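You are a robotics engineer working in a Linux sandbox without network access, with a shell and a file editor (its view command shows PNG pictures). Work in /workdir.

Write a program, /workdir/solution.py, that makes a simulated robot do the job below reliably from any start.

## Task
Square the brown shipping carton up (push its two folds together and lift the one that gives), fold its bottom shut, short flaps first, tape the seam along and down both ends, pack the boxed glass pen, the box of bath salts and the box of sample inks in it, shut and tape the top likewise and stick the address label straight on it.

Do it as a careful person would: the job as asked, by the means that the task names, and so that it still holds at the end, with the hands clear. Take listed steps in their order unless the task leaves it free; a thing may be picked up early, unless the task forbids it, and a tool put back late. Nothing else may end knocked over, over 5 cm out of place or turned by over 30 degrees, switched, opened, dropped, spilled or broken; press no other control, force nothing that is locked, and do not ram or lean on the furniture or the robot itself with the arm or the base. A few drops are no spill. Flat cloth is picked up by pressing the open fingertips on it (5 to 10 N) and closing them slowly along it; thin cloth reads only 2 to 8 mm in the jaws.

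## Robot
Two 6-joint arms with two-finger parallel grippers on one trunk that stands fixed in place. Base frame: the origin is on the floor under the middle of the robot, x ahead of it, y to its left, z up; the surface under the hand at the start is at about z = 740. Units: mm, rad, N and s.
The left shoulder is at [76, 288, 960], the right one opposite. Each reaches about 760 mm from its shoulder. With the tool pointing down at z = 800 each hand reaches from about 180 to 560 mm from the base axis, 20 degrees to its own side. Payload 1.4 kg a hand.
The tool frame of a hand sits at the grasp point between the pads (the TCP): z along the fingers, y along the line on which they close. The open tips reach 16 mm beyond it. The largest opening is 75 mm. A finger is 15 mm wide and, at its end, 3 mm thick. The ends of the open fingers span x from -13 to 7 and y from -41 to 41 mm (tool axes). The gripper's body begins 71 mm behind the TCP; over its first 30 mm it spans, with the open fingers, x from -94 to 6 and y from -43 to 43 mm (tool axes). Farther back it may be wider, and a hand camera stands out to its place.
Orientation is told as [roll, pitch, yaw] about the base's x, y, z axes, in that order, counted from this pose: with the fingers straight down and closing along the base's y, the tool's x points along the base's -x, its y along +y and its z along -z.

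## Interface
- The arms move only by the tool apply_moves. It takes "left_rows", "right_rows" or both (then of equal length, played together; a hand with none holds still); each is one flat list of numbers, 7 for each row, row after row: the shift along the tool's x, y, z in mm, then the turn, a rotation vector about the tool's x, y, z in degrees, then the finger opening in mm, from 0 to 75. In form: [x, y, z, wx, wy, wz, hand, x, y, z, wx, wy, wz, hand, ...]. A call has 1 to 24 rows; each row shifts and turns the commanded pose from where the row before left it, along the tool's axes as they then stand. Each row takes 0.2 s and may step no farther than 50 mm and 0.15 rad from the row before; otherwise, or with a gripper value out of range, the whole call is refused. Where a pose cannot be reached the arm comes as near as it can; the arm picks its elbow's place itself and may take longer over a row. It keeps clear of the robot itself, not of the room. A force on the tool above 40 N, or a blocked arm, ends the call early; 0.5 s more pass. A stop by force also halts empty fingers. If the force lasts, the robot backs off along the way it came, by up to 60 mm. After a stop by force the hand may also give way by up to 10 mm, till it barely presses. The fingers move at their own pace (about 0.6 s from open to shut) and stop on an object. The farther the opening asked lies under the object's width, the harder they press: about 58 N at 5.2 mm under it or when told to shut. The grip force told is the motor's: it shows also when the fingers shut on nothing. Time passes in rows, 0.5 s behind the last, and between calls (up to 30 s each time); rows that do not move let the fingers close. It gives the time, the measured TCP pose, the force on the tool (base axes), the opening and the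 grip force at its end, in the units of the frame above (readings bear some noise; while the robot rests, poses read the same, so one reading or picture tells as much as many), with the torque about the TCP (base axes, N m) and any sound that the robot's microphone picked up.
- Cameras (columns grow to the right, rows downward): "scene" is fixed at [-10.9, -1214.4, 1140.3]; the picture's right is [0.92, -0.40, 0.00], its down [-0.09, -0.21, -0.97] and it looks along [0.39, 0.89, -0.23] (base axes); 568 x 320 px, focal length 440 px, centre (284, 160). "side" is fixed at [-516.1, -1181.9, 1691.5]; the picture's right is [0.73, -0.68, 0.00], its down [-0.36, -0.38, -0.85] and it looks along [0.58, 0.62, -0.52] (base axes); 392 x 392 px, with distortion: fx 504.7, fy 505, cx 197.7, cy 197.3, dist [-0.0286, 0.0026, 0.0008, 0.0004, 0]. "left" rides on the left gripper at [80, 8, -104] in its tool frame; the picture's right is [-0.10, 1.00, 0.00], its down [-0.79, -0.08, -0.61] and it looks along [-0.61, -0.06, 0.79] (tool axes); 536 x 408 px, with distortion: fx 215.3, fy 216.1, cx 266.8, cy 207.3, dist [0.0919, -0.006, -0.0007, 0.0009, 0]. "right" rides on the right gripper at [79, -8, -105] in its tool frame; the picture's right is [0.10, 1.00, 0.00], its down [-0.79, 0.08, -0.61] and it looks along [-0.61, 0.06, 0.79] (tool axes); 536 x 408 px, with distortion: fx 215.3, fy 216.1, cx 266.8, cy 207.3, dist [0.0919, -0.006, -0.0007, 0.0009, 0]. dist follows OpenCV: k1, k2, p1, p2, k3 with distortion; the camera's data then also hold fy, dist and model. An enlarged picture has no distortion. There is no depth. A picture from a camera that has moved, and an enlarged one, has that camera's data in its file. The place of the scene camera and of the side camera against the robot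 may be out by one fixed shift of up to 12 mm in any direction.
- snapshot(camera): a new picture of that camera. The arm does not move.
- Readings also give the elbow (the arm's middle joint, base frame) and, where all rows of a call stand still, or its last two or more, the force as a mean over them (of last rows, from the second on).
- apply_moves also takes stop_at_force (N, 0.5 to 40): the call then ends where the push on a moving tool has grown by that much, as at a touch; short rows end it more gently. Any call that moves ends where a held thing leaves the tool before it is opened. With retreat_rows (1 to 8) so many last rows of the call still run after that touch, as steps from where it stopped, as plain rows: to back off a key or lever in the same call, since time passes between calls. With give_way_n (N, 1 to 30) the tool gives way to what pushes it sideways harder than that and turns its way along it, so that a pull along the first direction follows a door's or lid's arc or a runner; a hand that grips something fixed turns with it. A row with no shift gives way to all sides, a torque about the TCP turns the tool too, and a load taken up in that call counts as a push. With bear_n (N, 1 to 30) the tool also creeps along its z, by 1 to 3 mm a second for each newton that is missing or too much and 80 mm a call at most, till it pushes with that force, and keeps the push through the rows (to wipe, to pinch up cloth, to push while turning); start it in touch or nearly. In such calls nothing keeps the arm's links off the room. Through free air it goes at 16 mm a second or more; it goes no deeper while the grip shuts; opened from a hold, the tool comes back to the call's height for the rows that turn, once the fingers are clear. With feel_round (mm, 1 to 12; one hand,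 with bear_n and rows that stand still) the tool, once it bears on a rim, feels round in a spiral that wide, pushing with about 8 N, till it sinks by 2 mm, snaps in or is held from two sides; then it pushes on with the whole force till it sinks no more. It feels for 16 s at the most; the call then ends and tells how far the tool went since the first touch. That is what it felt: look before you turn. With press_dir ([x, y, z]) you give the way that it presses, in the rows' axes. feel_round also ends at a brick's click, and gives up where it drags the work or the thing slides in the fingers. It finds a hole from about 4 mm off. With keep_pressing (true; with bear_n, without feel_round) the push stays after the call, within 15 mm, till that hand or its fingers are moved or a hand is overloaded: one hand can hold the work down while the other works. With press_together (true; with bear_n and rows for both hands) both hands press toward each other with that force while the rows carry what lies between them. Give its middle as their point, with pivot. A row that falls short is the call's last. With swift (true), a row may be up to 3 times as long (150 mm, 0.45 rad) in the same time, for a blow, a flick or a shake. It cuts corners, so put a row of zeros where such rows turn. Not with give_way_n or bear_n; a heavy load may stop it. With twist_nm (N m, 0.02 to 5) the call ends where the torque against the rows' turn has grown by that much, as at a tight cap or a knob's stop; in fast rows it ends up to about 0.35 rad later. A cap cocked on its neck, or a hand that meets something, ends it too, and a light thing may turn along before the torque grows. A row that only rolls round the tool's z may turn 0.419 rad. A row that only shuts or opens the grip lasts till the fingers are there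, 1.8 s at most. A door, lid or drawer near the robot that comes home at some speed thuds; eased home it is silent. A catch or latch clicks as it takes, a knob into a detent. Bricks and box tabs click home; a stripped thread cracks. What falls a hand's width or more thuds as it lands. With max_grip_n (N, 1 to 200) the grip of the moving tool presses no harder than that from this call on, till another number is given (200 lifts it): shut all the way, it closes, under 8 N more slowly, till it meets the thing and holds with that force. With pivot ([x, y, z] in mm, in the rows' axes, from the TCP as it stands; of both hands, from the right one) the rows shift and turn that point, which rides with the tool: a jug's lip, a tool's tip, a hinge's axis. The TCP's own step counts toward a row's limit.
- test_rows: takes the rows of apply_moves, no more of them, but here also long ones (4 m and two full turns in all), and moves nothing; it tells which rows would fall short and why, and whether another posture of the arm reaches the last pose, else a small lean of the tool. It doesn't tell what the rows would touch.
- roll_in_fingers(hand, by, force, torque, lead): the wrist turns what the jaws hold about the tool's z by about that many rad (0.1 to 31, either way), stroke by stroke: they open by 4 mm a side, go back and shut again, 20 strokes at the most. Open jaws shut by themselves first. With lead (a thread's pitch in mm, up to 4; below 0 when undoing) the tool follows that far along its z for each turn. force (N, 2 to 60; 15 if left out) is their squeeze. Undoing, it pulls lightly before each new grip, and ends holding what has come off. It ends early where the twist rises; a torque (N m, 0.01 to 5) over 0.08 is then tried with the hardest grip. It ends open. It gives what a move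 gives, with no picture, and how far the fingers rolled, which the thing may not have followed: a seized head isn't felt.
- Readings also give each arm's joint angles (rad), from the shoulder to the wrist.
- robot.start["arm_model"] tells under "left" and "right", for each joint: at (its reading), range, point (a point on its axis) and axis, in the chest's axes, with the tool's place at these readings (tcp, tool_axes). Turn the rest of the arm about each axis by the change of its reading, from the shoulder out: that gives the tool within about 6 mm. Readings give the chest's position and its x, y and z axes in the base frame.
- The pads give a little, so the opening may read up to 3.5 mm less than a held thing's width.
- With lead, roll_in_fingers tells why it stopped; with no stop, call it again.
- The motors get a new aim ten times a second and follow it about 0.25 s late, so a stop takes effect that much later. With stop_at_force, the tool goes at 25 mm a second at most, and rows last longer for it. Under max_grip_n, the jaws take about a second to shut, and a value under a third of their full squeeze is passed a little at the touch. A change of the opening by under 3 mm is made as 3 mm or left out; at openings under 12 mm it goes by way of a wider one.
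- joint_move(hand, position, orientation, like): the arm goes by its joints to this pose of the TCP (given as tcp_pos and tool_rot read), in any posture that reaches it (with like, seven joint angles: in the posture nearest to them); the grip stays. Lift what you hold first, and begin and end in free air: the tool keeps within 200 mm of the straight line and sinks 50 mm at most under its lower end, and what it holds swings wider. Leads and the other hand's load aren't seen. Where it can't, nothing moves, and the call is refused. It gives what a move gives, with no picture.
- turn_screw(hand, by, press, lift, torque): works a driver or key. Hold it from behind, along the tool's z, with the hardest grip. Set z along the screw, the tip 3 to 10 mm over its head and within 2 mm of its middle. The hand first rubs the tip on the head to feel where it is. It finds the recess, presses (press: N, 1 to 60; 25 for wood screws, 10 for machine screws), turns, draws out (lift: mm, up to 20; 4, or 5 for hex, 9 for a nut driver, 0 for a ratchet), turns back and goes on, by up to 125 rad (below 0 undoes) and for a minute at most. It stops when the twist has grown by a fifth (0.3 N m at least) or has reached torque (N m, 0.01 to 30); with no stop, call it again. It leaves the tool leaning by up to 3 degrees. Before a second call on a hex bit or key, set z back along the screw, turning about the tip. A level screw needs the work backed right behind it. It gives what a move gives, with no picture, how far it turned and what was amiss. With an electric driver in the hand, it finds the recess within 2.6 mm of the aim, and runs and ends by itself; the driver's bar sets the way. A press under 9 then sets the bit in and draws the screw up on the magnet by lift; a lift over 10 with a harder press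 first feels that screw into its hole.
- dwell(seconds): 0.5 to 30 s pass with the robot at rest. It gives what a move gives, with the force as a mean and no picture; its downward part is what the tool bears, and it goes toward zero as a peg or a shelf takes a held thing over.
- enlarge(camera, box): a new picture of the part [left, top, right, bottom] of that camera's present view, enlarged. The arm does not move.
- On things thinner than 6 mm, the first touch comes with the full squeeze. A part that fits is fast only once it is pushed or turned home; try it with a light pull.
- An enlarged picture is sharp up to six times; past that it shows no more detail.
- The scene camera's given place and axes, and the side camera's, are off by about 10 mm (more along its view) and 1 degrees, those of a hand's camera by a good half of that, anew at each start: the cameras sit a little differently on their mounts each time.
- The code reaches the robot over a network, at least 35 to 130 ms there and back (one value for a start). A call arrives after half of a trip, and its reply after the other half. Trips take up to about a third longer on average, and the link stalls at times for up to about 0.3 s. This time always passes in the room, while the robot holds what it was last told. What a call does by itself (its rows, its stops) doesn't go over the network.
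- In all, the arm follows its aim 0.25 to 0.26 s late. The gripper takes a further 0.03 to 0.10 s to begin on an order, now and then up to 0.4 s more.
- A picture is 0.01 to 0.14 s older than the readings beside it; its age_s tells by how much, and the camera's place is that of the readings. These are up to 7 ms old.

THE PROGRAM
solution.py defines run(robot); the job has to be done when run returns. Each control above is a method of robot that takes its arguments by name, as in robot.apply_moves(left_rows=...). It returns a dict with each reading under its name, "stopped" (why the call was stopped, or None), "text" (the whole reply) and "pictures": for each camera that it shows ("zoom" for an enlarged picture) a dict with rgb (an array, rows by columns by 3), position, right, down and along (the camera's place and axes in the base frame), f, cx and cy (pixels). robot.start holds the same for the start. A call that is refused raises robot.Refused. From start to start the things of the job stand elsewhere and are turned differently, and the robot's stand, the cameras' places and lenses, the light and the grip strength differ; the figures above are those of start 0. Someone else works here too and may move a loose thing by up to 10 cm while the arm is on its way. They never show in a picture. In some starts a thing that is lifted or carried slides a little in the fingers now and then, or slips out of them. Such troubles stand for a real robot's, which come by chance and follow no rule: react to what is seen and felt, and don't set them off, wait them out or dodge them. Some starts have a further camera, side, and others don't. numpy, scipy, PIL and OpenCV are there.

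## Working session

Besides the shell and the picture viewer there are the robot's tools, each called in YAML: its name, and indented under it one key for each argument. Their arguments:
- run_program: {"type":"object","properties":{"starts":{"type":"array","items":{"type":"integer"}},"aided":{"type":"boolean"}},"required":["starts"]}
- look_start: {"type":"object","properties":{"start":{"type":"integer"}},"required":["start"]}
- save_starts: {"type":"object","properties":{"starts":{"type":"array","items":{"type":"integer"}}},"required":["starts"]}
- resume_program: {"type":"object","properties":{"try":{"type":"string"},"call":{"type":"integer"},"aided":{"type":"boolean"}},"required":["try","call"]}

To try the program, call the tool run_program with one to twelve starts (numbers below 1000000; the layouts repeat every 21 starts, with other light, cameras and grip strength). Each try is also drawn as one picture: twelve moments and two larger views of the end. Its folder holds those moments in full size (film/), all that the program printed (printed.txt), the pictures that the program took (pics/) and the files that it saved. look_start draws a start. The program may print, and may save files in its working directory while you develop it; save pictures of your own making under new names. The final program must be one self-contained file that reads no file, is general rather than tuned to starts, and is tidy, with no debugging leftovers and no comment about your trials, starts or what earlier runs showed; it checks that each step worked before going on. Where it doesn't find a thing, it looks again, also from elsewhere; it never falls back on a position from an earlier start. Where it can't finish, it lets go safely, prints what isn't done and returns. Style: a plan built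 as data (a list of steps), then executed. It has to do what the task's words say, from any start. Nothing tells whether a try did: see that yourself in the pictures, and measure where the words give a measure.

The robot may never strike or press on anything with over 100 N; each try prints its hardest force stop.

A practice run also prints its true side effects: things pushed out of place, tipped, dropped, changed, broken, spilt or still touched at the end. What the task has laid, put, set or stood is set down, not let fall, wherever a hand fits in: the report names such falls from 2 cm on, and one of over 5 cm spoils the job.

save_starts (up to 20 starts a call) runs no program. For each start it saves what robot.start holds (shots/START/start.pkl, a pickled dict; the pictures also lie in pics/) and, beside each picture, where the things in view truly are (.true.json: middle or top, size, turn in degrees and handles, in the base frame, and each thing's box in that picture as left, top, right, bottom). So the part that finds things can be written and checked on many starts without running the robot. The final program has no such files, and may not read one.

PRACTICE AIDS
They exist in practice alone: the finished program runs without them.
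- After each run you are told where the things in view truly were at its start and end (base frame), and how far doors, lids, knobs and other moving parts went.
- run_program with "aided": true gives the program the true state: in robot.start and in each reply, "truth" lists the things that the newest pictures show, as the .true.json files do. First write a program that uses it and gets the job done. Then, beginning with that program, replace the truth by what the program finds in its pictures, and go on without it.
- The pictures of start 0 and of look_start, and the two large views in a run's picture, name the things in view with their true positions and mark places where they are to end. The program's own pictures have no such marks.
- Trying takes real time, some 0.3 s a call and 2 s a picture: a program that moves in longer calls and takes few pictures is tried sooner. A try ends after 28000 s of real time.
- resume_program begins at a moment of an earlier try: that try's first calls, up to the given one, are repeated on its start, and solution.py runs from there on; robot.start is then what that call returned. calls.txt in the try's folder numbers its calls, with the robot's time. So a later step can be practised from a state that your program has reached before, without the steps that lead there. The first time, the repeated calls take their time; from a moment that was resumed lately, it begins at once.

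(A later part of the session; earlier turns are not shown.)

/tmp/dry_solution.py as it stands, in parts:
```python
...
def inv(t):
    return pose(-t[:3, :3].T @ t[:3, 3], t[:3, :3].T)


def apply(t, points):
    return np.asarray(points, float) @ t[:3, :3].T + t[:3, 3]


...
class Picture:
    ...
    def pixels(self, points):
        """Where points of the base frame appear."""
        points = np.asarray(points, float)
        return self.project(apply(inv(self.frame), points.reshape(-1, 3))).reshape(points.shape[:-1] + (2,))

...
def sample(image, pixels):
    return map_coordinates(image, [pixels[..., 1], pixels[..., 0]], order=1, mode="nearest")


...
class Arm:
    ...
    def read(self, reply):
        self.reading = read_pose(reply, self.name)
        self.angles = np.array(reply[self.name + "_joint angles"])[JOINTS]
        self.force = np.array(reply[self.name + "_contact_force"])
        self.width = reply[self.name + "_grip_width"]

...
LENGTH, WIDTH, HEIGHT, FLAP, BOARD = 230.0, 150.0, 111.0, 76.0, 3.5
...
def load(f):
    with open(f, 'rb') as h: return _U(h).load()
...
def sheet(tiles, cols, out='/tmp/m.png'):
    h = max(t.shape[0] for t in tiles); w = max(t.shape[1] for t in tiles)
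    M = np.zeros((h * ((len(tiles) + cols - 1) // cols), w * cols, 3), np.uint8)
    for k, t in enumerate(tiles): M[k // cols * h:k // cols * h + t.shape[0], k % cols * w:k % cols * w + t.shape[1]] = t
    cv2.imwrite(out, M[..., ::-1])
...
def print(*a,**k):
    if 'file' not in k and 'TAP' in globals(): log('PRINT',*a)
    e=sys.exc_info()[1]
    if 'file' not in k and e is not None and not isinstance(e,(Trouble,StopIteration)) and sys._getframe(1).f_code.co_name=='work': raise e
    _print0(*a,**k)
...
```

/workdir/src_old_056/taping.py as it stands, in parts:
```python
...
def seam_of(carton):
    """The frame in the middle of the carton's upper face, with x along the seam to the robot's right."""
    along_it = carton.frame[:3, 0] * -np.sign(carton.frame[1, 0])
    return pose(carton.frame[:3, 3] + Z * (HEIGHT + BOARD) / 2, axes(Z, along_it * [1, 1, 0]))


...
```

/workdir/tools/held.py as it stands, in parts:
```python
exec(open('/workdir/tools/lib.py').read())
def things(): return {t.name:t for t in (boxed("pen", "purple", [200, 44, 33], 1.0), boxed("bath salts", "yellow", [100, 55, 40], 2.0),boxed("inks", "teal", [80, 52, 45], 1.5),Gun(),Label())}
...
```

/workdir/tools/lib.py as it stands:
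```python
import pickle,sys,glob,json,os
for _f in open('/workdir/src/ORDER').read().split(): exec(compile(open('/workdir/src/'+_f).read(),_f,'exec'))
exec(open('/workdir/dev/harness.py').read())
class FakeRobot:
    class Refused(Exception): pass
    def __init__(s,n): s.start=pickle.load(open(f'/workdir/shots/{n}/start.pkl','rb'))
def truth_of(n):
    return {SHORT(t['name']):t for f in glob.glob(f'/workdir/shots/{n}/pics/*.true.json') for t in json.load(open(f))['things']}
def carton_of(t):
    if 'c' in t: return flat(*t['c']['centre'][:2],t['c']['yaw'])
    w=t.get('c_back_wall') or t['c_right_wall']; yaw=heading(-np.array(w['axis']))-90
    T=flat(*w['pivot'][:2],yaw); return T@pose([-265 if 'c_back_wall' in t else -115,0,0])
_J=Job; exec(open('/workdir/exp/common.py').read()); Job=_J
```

View /tmp/m.png

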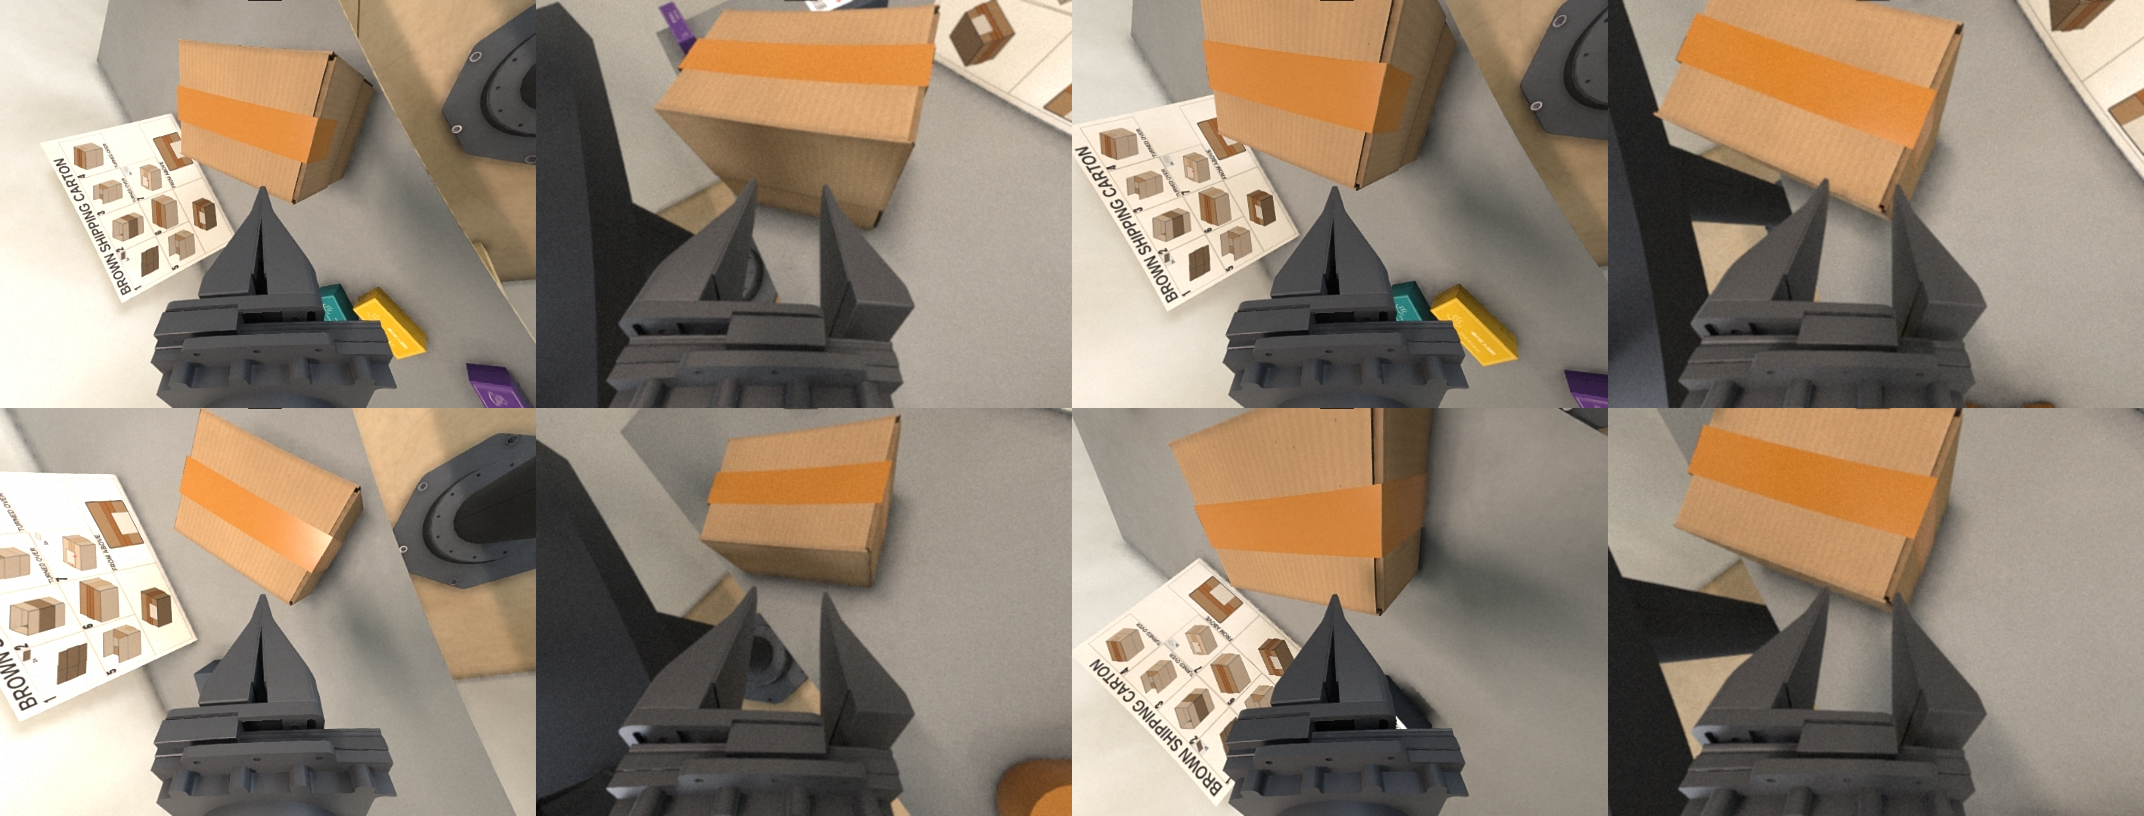

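```bash
cd /workdir && cat src/rig.py
```

```text
# ----------------------------------------------------------------------------------------------------------------------
# Moving and looking
# ----------------------------------------------------------------------------------------------------------------------

TRUNK = [Box(pose(), [-200, -420, 740], [164, 420, 885]), Box(pose(), [-120, -55, 800], [0, 55, 1800])]
PARKED = {"left": np.array([0.12, -0.3, 1.95, 1.15, 1.57, 0]), "right": np.array([-0.4, -0.2, 1.9, 1.2, 1.57, 0])}
JOINT_WEIGHTS = np.array([1.0, 1, 0.8, 0.5, 0.4, 0.25])
Way = namedtuple("Way", "poses qs picks cost")


def joint_line(a, b, step=0.04):
    return np.linspace(a, b, 2 + int(np.abs(b - a).max() / step))[1:]


def between(ours, theirs):
    """For rows of two sets of balls, how near they come to each other."""
    (a, a_radii), (b, b_radii) = ours, theirs
    squares = (a ** 2).sum(-1)[:, :, None] + (b ** 2).sum(-1)[:, None] - 2 * a @ b.transpose(0, 2, 1)
    return (np.sqrt(np.maximum(squares, 0)) - a_radii[:, None] - b_radii).min(axis=(1, 2))


class Rig:
    """Both arms, their cameras and the things that they must keep clear of."""

    def __init__(self, robot):
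        self.robot = robot
        self.left, self.right = self.arms = [Arm(name, robot.start) for name in HANDS]
        self.obstacles, self.heard = {}, ""
        self.squeeze = 0.0                                        # mm by which plans may cut into their safety margins
        self.random = np.random.default_rng(0)

    def other(self, arm):
        return self.right if arm is self.left else self.left

    def besides(self, *names):
        """The boxes of all obstacles but these."""
        return [box for name, boxes in self.obstacles.items() if name not in names for box in boxes]

    @contextmanager
    def without(self, *names):
        """For planning, lets these obstacles be gone for a while."""
        obstacles, self.obstacles = self.obstacles, {name: boxes for name, boxes in self.obstacles.items() if name not in names}
        try:
            yield
        finally:
            self.obstacles = obstacles

    def call(self, name, **arguments):
        try:
            reply = getattr(self.robot, name)(**arguments)
        except self.robot.Refused as refusal:
            raise Trouble(f"the robot refused {name}: {refusal}") from refusal
        self.heard += " ".join(re.findall(r"heard:.*", reply["text"]))
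        if "left_tcp_pos" in reply:
            for arm in self.arms:
                arm.read(reply)
        return reply

    def look(self, arm, at=None, span=None):
        """A picture of the hand's camera, or one enlarged to so many mm around a point."""
        if at is None:
            picture = Picture(self.call("snapshot", camera=arm.name)["pictures"][arm.name])
        else:
            seen = apply(inv(arm.tool @ arm.camera), at)
            (u, v), half = arm.lens.project(seen)[0], np.clip(arm.lens.focal[0] * span / 2 / seen[2], 34, 200)
            u, v = np.clip(u, 1.3 * half, arm.lens.width - 1.3 * half), np.clip(v, half, arm.lens.height - half)
            box = [int(k) for k in (u - 1.3 * half, v - half, u + 1.3 * half, v + half)]
            picture = Picture(self.call("enlarge", camera=arm.name, box=box)["pictures"]["zoom"])
        return self.placed(arm, picture)

    def watch(self, arm, points, distances, elevations=(35, 80), bearings=(-180, 180)):
        """A picture of these points, from a free posture that shows them well.

        Distances, elevations and bearings are the ranges in which the camera may be, from the points' middle."""
        middle, other = np.mean(points, axis=0), self.other(arm)
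        far, up, about, roll, above = self.random.uniform(*np.transpose([distances, elevations, bearings, (-180, 180), (5, 28)]), (3000, 5)).T
        eyes = middle + far[:, None] * (spun(Z, np.radians(about)) @ spun(Y, -np.radians(up)))[..., 0]
        tools = arm.aimed(eyes, middle, roll, above)
        qs, slack = arm.chain.inverse(tools)
        qs, cameras = qs[slack > 0.05], tools[slack > 0.05] @ arm.camera
        seen = (points - cameras[:, None, :3, 3]) @ cameras[:, :3, :3]
        lens = arm.lens
        lens.hidden = arm.own_mask(lens)
        shown = lens.clear(lens.project(seen.reshape(-1, 3))).reshape(seen.shape[:2]) & (seen[..., 2] > 15)
        centres, radii = other.balls(other.goal)
        balls = (centres - cameras[:, None, :3, 3]) @ cameras[:, :3, :3]
        shown &= ((balls ** 2).sum(axis=2)[:, None] - np.maximum(unit(seen) @ balls.swapaxes(1, 2), 0) ** 2 > radii ** 2).all(axis=2)
        costs = np.linalg.norm((qs - arm.goal) * JOINT_WEIGHTS, axis=1) - 10 * shown.mean(axis=1) + far[slack > 0.05] / 300
        qs = qs[np.argsort(costs)[:150]]
        for q in qs[self.clearance(arm, qs) > 25][:3] if len(qs) else ():
            try:
                self.travel(arm, q)
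                return self.look(arm)
            except Trouble:
                continue
        return self.look(arm)

    def placed(self, arm, picture):
        picture.arm, picture.bent, picture.tool = arm, arm.bent, arm.tool
        picture.frame, other = picture.tool @ arm.camera, self.other(arm)
        ours, theirs = (np.column_stack([centres[0], radii]) for centres, radii in (arm.balls(arm.q), other.balls(other.q)))
        picture.cover(arm.own_mask(picture), np.vstack([ours[:9], theirs]))
        grey = picture.find_grey()
        picture.grey = arm.grey = arm.grey if grey is None else grey
        return picture

    def play(self, paths, pushes=None, **options):
        """Moves arms through rows of joint angles, together. Tells whether they went all the way."""
        count, pushes = max(len(path) for path in paths.values()), pushes or {}
        rows, states = {arm: [] for arm in paths}, {arm: [] for arm in paths}
        for k in range(count):
            aims = {}
            for arm, path in paths.items():
                q = path[min(k, len(path) - 1)]
                arm.way = np.where(np.abs(q - arm.goal) > 1e-3, np.sign(q - arm.goal), arm.way)
                if arm in pushes:
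                    arm.push = pushes[arm][min(k, len(pushes[arm]) - 1)]
                arm.goal, aims[arm] = q, arm.aim(q)
            parts = 1 + int(max(max(np.divide(gap(arm.sent, aims[arm]), (49, 8.4))) for arm in paths))
            for arm in paths:
                start = arm.sent
                for part in range(parts):
                    aim = blend(start, aims[arm], (part + 1) / parts)
                    step, arm.sent = inv(arm.sent) @ aim, aim
                    rows[arm].append([*step[:3, 3], *np.degrees(logm(step[:3, :3])), arm.grip])
                    states[arm].append((arm.sent, arm.goal, arm.push))
        for done in range(0, len(next(iter(rows.values()))), 24):
            batch = {arm.name + "_rows": np.ravel(rows[arm][done:done + 24]).tolist() for arm in paths}
            reply = self.call("apply_moves", **batch, **options)
            short = dict(re.findall(r"(left|right) hand out of reach\D*(\d+)", reply["text"]))
            if reply["stopped"] or short:
                for arm in paths:
                    if reply["stopped"] or arm.name in short:
                        arm.resume()
                    else:
                        arm.sent, arm.goal, arm.push = states[arm][done + min(map(int, short.values())) - 1]
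            if any(arm.has_lost_load() for arm in paths):
                raise Trouble("a hand has lost what it held")
            if reply["stopped"] or short:
                return False
        return True

    def settle(self, *arms, within=2.0, at=TIP, rounds=3):
        """Corrects the aims until the tools have come to where they are wanted. Tells whether nothing is in their way."""
        def miss(arm):
            return max(np.linalg.norm(apply(arm.tool, at) - apply(arm.target, at)), gap(arm.tool, arm.target)[1] / 0.7)

        for _ in range(rounds):
            before = {arm: (miss(arm), arm.lead) for arm in arms if miss(arm) > within}
            if not before:
                break
            for arm in before:
                error = arm.goal - arm.q
                error[np.abs(error) < 1e-3] = 0
                arm.lead = np.clip(arm.lead + 0.9 * error, -0.35, 0.35)
                arm.way = np.where(error != 0, np.sign(error), arm.way)
            self.play({arm: [arm.goal] for arm in before})
            if any(miss(arm) > max(5, 0.7 * was) for arm, (was, _) in before.items()):
                for arm, (_, lead) in before.items():
                    arm.lead = lead
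                return False
        return True

    def fingers(self, openings, **options):
        """Opens or shuts fingers, and waits till they are at rest."""
        for arm, opening in openings.items():
            arm.grip = float(opening)
        for _ in range(3):
            before = {arm: arm.width for arm in openings}
            self.play({arm: [arm.goal] * 3 for arm in openings}, **options)
            if all(min(abs(arm.width - arm.grip), 4 * abs(arm.width - before[arm])) < 3 for arm in openings):
                break

    def straight(self, goals, thrusts=None, step=25.0, degrees=6.0, rows=1, at=TIP, **options):
        """Moves tools together along straight lines, each to a pose or through a list of poses.

        Thrusts are the forces with which the point "at" of a tool shall push when it gets to these poses."""
        point = {arm: pose(at[arm] if isinstance(at, dict) else at) for arm in goals}
        keys = {arm: np.array([arm.target, *np.reshape(poses, (-1, 4, 4))]) @ point[arm] for arm, poses in goals.items()}
        count = len(next(iter(keys.values()))) - 1
        marks = [k + (part + 1) / parts for k in range(count)
                 for parts in [max(rows, *(len(line(poses[k:k + 2], step, degrees)) for poses in keys.values()))]
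                 for part in range(parts)]
        paths, pushes = {}, {}
        for arm, poses in keys.items():
            legs = [int(np.ceil(mark)) - 1 for mark in marks]
            paths[arm] = arm.follow([blend(poses[k], poses[k + 1], mark - k) for k, mark in zip(legs, marks)] @ inv(point[arm]))
            if paths[arm] is None:
                raise Trouble(f"the {arm.name} arm cannot follow its way")
            forces = np.vstack([arm.thrust, np.broadcast_to((thrusts or {}).get(arm, np.zeros(3)), (count, 3))])
            pushes[arm] = [arm.bend_for(q, forces[k] + (mark - k) * (forces[k + 1] - forces[k]), point[arm][:3, 3])
                           for q, k, mark in zip(paths[arm], legs, marks)]
            arm.thrust = forces[-1]
        if not self.play(paths, pushes, **options):
            raise Trouble("a move has been stopped short")

    def clearance(self, arm, qs, ignore=(), grip=None, other=None, touched=(), thrust=None):
        """For rows of joint angles, how near the arm and its load come to anything.

        The other arm counts where it stands, or at the given angles; ignore names obstacles, "table" or "arm".
        The touched boxes count as well, but not for the fingertips, which push with the given thrust."""
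        centres, radii = arm.balls(qs, grip)
        room = np.full(len(centres), 200.0)
        if "table" not in ignore:
            room = np.minimum(room, (centres[..., 2] - radii - TABLE).min(axis=1))
        for box in TRUNK:
            room = np.minimum(room, (box.distance(centres[:, 4:]) - radii[4:]).min(axis=1))
        if room.min() < 30:
            hand, sizes = arm.commanded_balls(qs, grip)
            room = np.minimum(room, (TRUNK[0].distance(hand[:, len(arm.link_of):]) - sizes[len(arm.link_of):]).min(axis=1) - 3)
        shoulder = np.linalg.norm(centres[:, 15:, None] - centres[:, None, :4], axis=-1) - radii[15:, None] - radii[:4]
        room = np.minimum(room, shoulder.min(axis=(1, 2)) - 10)
        for box in self.besides(*ignore):
            room = np.minimum(room, (box.distance(centres) - radii).min(axis=1))
        for box in touched:
            apart = box.distance(centres[:, :-8]) - radii[:-8]
            room = np.minimum(room, (apart + np.where(radii[:-8] < 8.5, 8, 0)).min(axis=1))
        if "arm" not in ignore:
            partner = self.other(arm)
            room = np.minimum(room, between((centres, radii), partner.balls(partner.goal if other is None else other)) - 8)
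            theirs = partner.commanded_balls(partner.goal + partner.push if other is None else other)
            for aims in [qs] if thrust is None else [qs, qs + arm.bend_for(qs, thrust)]:
                room = np.minimum(room, between(arm.commanded_balls(aims, grip), theirs))
        return room

    def plan(self, arm, layers, costs=0.0, links=None, touched=None, others=None, room=5.0, **scene):
        """Finds the best row of poses, one out of each layer, or None.

        Links tell which choice may follow which (True: only the same one); else any that differs little may. For each
        layer, touched gives boxes that only the fingertips may come near, and others the other arm's angles."""
        layers = np.asarray(layers)
        qs, slack = (a.reshape(layers.shape[:2] + a.shape[1:]) for a in arm.chain.inverse(layers))
        price = np.where(slack > 0, costs + 60 * np.maximum(0.3 - slack, 0) ** 2, np.inf)
        alive, totals, parents = [], None, []
        for k in range(len(layers)):
            here = np.flatnonzero(np.isfinite(price[k]))
            if k and len(here):
                allowed = here[:, None] == alive[-1] if links is True else np.ones((len(here), len(totals)), bool)
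                to, of = np.nonzero(allowed if np.ndim(links) < 2 else links[np.ix_(here, alive[-1])])
                steps, ways = np.abs(qs[k, here[to]] - qs[k - 1, alive[-1][of]]), np.full(allowed.shape, np.inf)
                ways[to, of] = np.where(steps.max(axis=1) < 0.9, totals[of] + 6 * (steps ** 2).sum(axis=1), np.inf)
                here, ways = (a[np.isfinite(ways).any(axis=1)] for a in (here, ways))
            if not len(here):
                return None
            free = self.clearance(arm, qs[k, here], other=None if others is None else others[k],
                                  touched=touched[k] if touched else (), **scene)
            good = free >= room - self.squeeze
            if not good.any():
                return None
            totals = price[k, here[good]] + 0.01 * np.maximum(25 - free[good], 0) ** 2
            if k:
                totals += ways[good].min(axis=1)
                parents.append(ways[good].argmin(axis=1))
            alive.append(here[good])
        picks = [np.argmin(totals)]
        for parent in parents[::-1]:
            picks.insert(0, parent[picks[0]])
        picks = [options[pick] for options, pick in zip(alive, picks)]
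        rows = np.arange(len(layers))
        return Way(layers[rows, picks], qs[rows, picks], picks, totals.min())

    def choose(self, arm, ways, costs=0.0, **options):
        """The best of several rows of poses, or None."""
        return self.plan(arm, np.swapaxes(ways, 0, 1), np.divide(costs, len(ways[0])), True, **options)

    def plan_both(self, wishes):
        """Ways for both arms that keep clear of each other, or None. The wishes are the arguments of plan."""
        best = None
        for leader, follower in (self.arms, self.arms[::-1]):
            one = self.plan(leader, **{**wishes[leader], "ignore": (*wishes[leader].get("ignore", ()), "arm")})
            if one is None:
                return None
            with leader.supposing(grip=wishes[leader]["grip"]):
                two = self.plan(follower, **wishes[follower], others=one.qs)
            if two is not None and (best is None or one.cost + two.cost < sum(way.cost for way in best.values())):
                best = {leader: one, follower: two}
        return best

    def route(self, arm, goal, ignore=(), margin=22.0):
        """A way through free air from where the arm stands to these joint angles, or None."""
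        start = arm.goal
        ends = np.array([start, goal])
        near_ends = np.minimum(self.clearance(arm, ends, ignore) - 2, margin)
        weight = JOINT_WEIGHTS

        def free(a, b):
            qs = joint_line(a, b)
            away = np.abs((qs[:, None] - ends) * weight).sum(axis=2)
            return (self.clearance(arm, qs, ignore) >= np.minimum(margin, (near_ends + 40 * away).min(axis=1))).all()

        def grow(tree, towards, reach):
            nodes, parents = tree
            k = np.argmin((((np.array(nodes) - towards) * weight) ** 2).sum(axis=1))
            distance = np.linalg.norm((towards - nodes[k]) * weight)
            new = nodes[k] + (towards - nodes[k]) * min(1, reach / max(distance, 1e-9))
            if not free(nodes[k], new):
                return None
            nodes.append(new)
            parents.append(k)
            return new

        def branch(tree):
            k, nodes = len(tree[0]) - 1, []
            while k >= 0:
                nodes.append(tree[0][k])
                k = tree[1][k]
            return nodes

        way = [start, goal] if free(start, goal) else None
        trees = [([start], [-1]), ([goal], [-1])]
        for n in range(1500):
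            if way:
                break
            towards = start + (goal - start) * self.random.random() + self.random.normal(0, 0.25 + n / 1200, 6) / np.sqrt(weight)
            new = grow(trees[n % 2], np.clip(towards, arm.chain.low, arm.chain.high), self.random.uniform(0.08, 0.5))
            if new is not None and grow(trees[1 - n % 2], new, 9) is not None:
                way = branch(trees[0])[::-1] + branch(trees[1])[1:]
        if not way:
            return None
        if len(way) > 2:
            way = [start] + [q for a, b in zip(way, way[1:]) for q in joint_line(a, b, 0.2)]
            for _ in range(40):
                i, j = np.sort(self.random.integers(0, len(way), 2))
                if j > i + 1 and free(way[i], way[j]):
                    way = way[:i + 1] + list(joint_line(way[i], way[j], 0.2)) + way[j + 1:]
        return np.array([q for a, b in zip(way, way[1:]) for q in joint_line(a, b, 0.02)])

    def travel(self, arm, goal, ignore=(), pace=1.0):
        """Takes the arm through free air to a pose or to joint angles."""
        if np.ndim(goal) == 2:
            (goal,), (slack,) = arm.chain.inverse(goal)
            if slack < -0.03:
                raise Trouble(f"a pose is out of the {arm.name} arm's reach")
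        for _ in range(3):
            way = self.route(arm, goal, ignore)
            if way is None:
                break
            tools = arm.chain.motions(np.vstack([arm.goal, way]))[:, 5] @ arm.chain.tool
            lengths = [max(np.divide(gap(a, b), (38, 6.8))) for a, b in zip(tools, tools[1:])]
            lengths = np.maximum(lengths, np.abs(np.diff(np.vstack([arm.goal, way]), axis=0)).max(axis=1) / 0.16) / pace
            marks = np.r_[0, np.cumsum(lengths)]
            stops = np.linspace(0, marks[-1], 2 + int(marks[-1]))[1:]
            rows = np.column_stack([np.interp(stops, marks, column) for column in np.vstack([arm.goal, way]).T])
            arm.relax()
            if self.play({arm: rows}):
                return
            self.withdraw(arm)
        raise Trouble(f"the {arm.name} arm finds no free way")

    def park(self, arm):
        """Takes an arm out of the way."""
        if np.abs(arm.goal - PARKED[arm.name]).max() > 0.1:
            self.travel(arm, PARKED[arm.name])

    def gather(self, goals):
        """Takes the arms to their joint angles, first the one that the other leaves more room for."""
        def room(arm):
            return between(arm.balls(joint_line(arm.goal, goals[arm])), self.other(arm).balls(self.other(arm).goal)).min()
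        order = sorted(goals, key=room, reverse=True)
        if len(order) > 1 and room(order[0]) < 35:
            self.park(order[1])
        for arm in order:
            self.travel(arm, goals[arm])

    def withdraw(self, arm):
        """Ends all pushing, and backs the hand off from what it may touch."""
        arm.goal = arm.q
        arm.relax()
        self.play({arm: [arm.goal] * 2})
        if self.clearance(arm, arm.goal)[0] < 20:
            back = -arm.target[:3, 2]
            ways = [line([arm.target, shifted(arm.target, 45 * unit(way))], 15) for way in (back, back + Z, Z, back + 0.3 * Z + arm.side * Y)]
            ways = [qs for qs in map(arm.follow, ways) if qs is not None]
            if ways:
                self.play({arm: max(ways, key=lambda qs: self.clearance(arm, qs).sum())})
```

```bash
cd /workdir && cat > /tmp/t1.py <<'E'
exec(open('/workdir/tools/lib.py').read())
tiles=[]
for c in ('0386_taped','0788_taped'):
    d=load(f'/workdir/runs/075_start3/cases/{c}.pkl')
    carton=d['carton']; seam=seam_of(carton)
    for n,side in zip(d['looks'],(1,-1)):
        p=load(f'/workdir/runs/075_start3/looks/{n:04d}.pkl')
        end=-side*(LENGTH/2+BOARD)
        print(apply(inv(seam),p.frame[:3,3]))
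        ys,zs=np.meshgrid(np.arange(-80,80,.5),np.arange(0,111,.5))
        pts=apply(seam,np.stack([0*ys+end,ys,-zs],-1)); px=p.pixels(pts)
        tiles.append(np.stack([sample(p.rgb[...,k],px) for k in range(3)],-1).astype(np.uint8))
        st=sample(np.linalg.norm(p.tint,axis=2),px)
        tiles.append(np.repeat((np.clip(st,0,2)*127)[...,None],3,-1).astype(np.uint8))
        print(st[20,::20].round(2).tolist())
        xs,ys=np.meshgrid(np.arange(-120,120,.75),np.arange(-80,80,.75))
        pts=apply(seam,np.stack([xs,ys,0*xs],-1)); px=p.pixels(pts)
        tiles.append(np.stack([sample(p.rgb[...,k],px) for k in range(3)],-1).astype(np.uint8))
        st=sample(np.linalg.norm(p.tint,axis=2),px); print(st[::14,160].round(2).tolist())
sheet(tiles,6)
E
python3 /tmp/t1.py; cat src/taping.py
```

```text
[-202.2    1.4  176.6]
[0.25, 0.25999999046325684, 0.25, 0.27000001072883606, 0.27000001072883606, 0.27000001072883606, 0.8299999833106995, 0.800000011920929, 0.7400000095367432, 0.7400000095367432, 0.7300000190734863, 0.30000001192092896, 0.30000001192092896, 0.3100000023841858, 0.2800000011920929, 0.30000001192092896]
[0.3499999940395355, 0.3499999940395355, 0.3499999940395355, 0.36000001430511475, 0.36000001430511475, 0.3700000047683716, 0.800000011920929, 0.800000011920929, 0.7900000214576721, 0.7900000214576721, 0.5, 0.36000001430511475, 0.3700000047683716, 0.3700000047683716, 0.36000001430511475, 0.20000000298023224]
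[146.1 -84.2 163.4]
[0.18000000715255737, 0.27000001072883606, 0.05999999865889549, 0.28999999165534973, 0.3499999940395355, 0.3400000035762787, 0.4099999964237213, 0.3799999952316284, 0.3400000035762787, 0.33000001311302185, 0.3799999952316284, 0.3799999952316284, 0.33000001311302185, 0.33000001311302185, 0.25999999046325684, 0.09000000357627869]
[0.27000001072883606, 0.3400000035762787, 0.3499999940395355, 0.3400000035762787, 0.3400000035762787, 0.3499999940395355, 0.949999988079071, 0.9599999785423279, 1.0, 0.9900000095367432, 0.6899999976158142, 0.3499999940395355, 0.3499999940395355, 0.3499999940395355, 0.3499999940395355, 0.36000001430511475]
[-186.4  -26.1  156.1]
[0.28999999165534973, 0.28999999165534973, 0.30000001192092896, 0.30000001192092896, 0.30000001192092896, 0.28999999165534973, 0.6100000143051147, 0.5899999737739563, 0.6299999952316284, 0.6600000262260437, 0.6800000071525574, 0.28999999165534973, 0.27000001072883606, 0.27000001072883606, 0.28999999165534973, 0.25]
[0.07000000029802322, 0.3499999940395355, 0.36000001430511475, 0.36000001430511475, 0.3499999940395355, 0.3799999952316284, 0.7599999904632568, 0.7599999904632568, 0.7699999809265137, 0.7699999809265137, 0.36000001430511475, 0.36000001430511475, 0.36000001430511475, 0.36000001430511475, 0.3499999940395355, 0.05000000074505806]
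[154.4 -91.3 166.3]
[0.17000000178813934, 0.10000000149011612, 0.3100000023841858, 0.3400000035762787, 0.33000001311302185, 0.3400000035762787, 0.4300000071525574, 0.4300000071525574, 0.4099999964237213, 0.44999998807907104, 0.46000000834465027, 0.38999998569488525, 0.3400000035762787, 0.33000001311302185, 0.3499999940395355, 0.25]
[0.28999999165534973, 0.3499999940395355, 0.3400000035762787, 0.3499999940395355, 0.3400000035762787, 0.3400000035762787, 1.059999942779541, 1.0199999809265137, 1.0399999618530273, 1.0700000524520874, 0.550000011920929, 0.3499999940395355, 0.36000001430511475, 0.3499999940395355, 0.3499999940395355, 0.33000001311302185]
# ----------------------------------------------------------------------------------------------------------------------
# Taping a seam
# ----------------------------------------------------------------------------------------------------------------------

ROLLER, ROLLER_RADIUS = np.array([142, -49.5, 0]), 12.0
WALL_REACH, TAIL = LENGTH / 2 + BOARD + ROLLER_RADIUS, 44.0
Strip = namedtuple("Strip", "seam grasp start hold brace slopes")


def gun_at(seam, along_it, above, slope):
    """The gun's frame with its roller's axle at a place by the seam and its handle raised by a slope in degrees."""
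    turned = seam[:3, :3] @ axes(-Y, X) @ rot(Z, -slope)
    return pose(apply(seam, [along_it, 0, above]) - turned @ ROLLER, turned)


def blade_reach(slope):
    """Where along the seam the roller is when the gun leans on the left wall with its blade."""
    return -LENGTH / 2 - BOARD - max(ROLLER_RADIUS, 25.5 * np.sin(np.radians(slope)) - 10 * np.cos(np.radians(slope)))


STATIONS = [(WALL_REACH + 30, -TAIL), (WALL_REACH, -TAIL), (WALL_REACH, 0), (100, 12), (50, 12),
            (0, 12), (-50, 12), (-100, 12), (-WALL_REACH, 0), (-WALL_REACH, -TAIL), (blade_reach(50), -TAIL)]


class Taping:
    """The right hand draws the gun up the right wall, along the seam and down the left wall; the left holds the carton."""

    def __init__(self, rig, hands):
        self.rig, self.hands = rig, hands

    def plan(self, shut, grasp):
        """How to tape this carton with the gun in this grasp, or None."""
        rig, seam = self.rig, seam_of(shut)
        scene = dict(ignore=("carton", "table"), touched=[shut.boxes()] * 5)
        slopes = np.arange(0, 91, 10)
        layers = [[gun_at(seam, *station, slope) @ grasp for slope in slopes] for station in STATIONS]
        costs, best = np.zeros((len(STATIONS), len(slopes))), None
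        costs[:3, :-1] = costs[3, :-3] = costs[10, slopes != 50] = np.inf
        for finish in slopes[2:5]:
            costs[7:10] = np.where(slopes == finish, 0, np.inf)
            gun = rig.plan(rig.right, layers, costs, np.abs(slopes[:, None] - slopes) <= 30, ignore=("carton", "arm"), grip=22)
            if gun is None:
                continue
            for spot in ([-40, 0, 0], [-50, 30, 0], [-50, 62, 0]):
                points = apply(seam, spot) + np.outer([25, 0, 0, 0, 0], Z)
                brace = rig.plan(rig.left, **fingertip_layers(points, np.tile(Z, (5, 1)), 52), **scene,
                                 others=gun.qs[[7, 7, 8, 9, 10]], grip=0, thrust=-15 * Z)
                if brace and (best is None or gun.cost + brace.cost + spot[1] / 10 < best[0]):
                    best = gun.cost + brace.cost + spot[1] / 10, gun, brace
        if best is None:
            return None
        _, gun, brace = best
        turns, links, leans = paired_turns([0, 180], np.arange(-56, 57, 8))
        faces = np.array([seam @ pose([-55, 0, above], axes(-Y, X)) for above in (60, 30, 0, 0)])
        hold = rig.plan(rig.left, faces[:, None] @ touching(0 * Y, Y, turns), ((np.abs(leans) - 40) / 25) ** 2, links, **scene,
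                        others=gun.qs[[0, 0, 2, 4]], grip=75, thrust=-15 * Z)
        return hold and Strip(seam, grasp, gun.qs[0], hold, brace, slopes[gun.picks])

    def roll(self, seam, grasp, keys, **options):
        """Takes the roller through places, each with the gun's slope and its push along the seam and upward.

        Gives where the roller has got to, by the seam."""
        arm, at = self.rig.right, apply(inv(grasp), ROLLER)
        self.rig.straight({arm: [gun_at(seam, *key[:3]) @ grasp for key in keys]},
                          {arm: [seam[:3, :3] @ [key[3], 0, key[4]] for key in keys]}, at=at, **{"step": 8, **options})
        self.note("roller", keys[-1], apply(inv(seam) @ arm.tool, at))
        return apply(inv(seam) @ arm.tool, at)

    def stick(self, roll, along_it, above, slope):
        """Presses the roller on a wall until tape is heard to come off the roll. Gives the push that it took."""
        for push in -np.sign(along_it) * np.array([5, 6.5, 8]):
            self.rig.heard = ""
            roll([(along_it, above, slope, push, 0), (along_it, above - 8 * np.sign(push), slope, push, 0)], rows=4)
            if "rip" in self.rig.heard:
                return push
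        raise Trouble("the tape does not stick")

    def tape(self, strip, shut):
        rig, (seam, grasp, _, hold, brace, slopes) = self.rig, strip
        left, right, lengthwise = rig.left, rig.right, seam[:3, 0]
        roll = partial(self.roll, seam, grasp)
        self.hands.expect(shut, bent=[(wall, shut.up) for wall in LONG_WALLS])
        self.hands.go_to({left: hold}, {left: 75})
        rig.straight({left: [hold.poses[1], blend(hold.poses[1], hold.poses[2], 0.5), hold.poses[2]]}, {left: np.outer([-2, -8, -14], Z)}, rows=4)
        self.hands.place_carton(shut)
        rig.fingers({left: 44})

        roll([(WALL_REACH + 8, -TAIL - 8, 90, 0, 0)])
        rig.settle(right, at=apply(inv(grasp), ROLLER))
        rig.straight({left: hold.poses[2]}, {left: -15 * Z + 2.5 * lengthwise}, rows=2)
        roll([(WALL_REACH, -TAIL - 8, 90, 0, 0)], rows=3)
        push = self.stick(roll, WALL_REACH, -TAIL - 8, 90)
        roll([(WALL_REACH, -10, 90, push, 0)], step=5)
        for above in (-4, 0, 4, 8, 12):
            if roll([(WALL_REACH, above, 90, push, 0)], rows=2)[0] < WALL_REACH - 11:
                break
        on_top = [(*station, slope, 0, -6) for station, slope in zip(STATIONS[3:8], slopes[3:8])]
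        roll(on_top[:2], rows=4)
        rig.straight({left: hold.poses[[2, 0]]}, rows=3)
        rig.park(left)
        roll(on_top[2:])

        slope = slopes[9]
        self.hands.go_to({left: brace})
        rig.straight({left: brace.poses[[1, 1]]}, {left: [0 * Z, -15 * Z - 2 * lengthwise]}, rows=4)
        self.note("braced")
        for along_it in (-110, -116, -121, -126, -131, -136):
            if roll([(along_it, 12, slope, 0, -4.5)], rows=2)[2] < 2:
                break
        push = self.stick(roll, -WALL_REACH, -8, slope)
        roll([(-WALL_REACH, -TAIL - 4, slope, push, 0)], step=5)
        rig.heard = ""
        for slope in (46, 52, 58):
            roll([(blade_reach(slope), -TAIL - 4, slope, 3, 0)], degrees=3)
            if "snap" in rig.heard:
                break
        roll([(blade_reach(slope) - 8, -TAIL - 4, slope, 0, 0)], rows=3)
        rig.straight({left: brace.poses[[1, 0]]}, rows=3)
        rig.park(left)
        for off in (40, 80, 130):
            if "snap" not in rig.heard:
                roll([(-WALL_REACH - off, -TAIL - 4, 72, 0, 0)], degrees=4)
        rig.straight({right: shifted(right.target, 70 * Z - 25 * lengthwise)})
```

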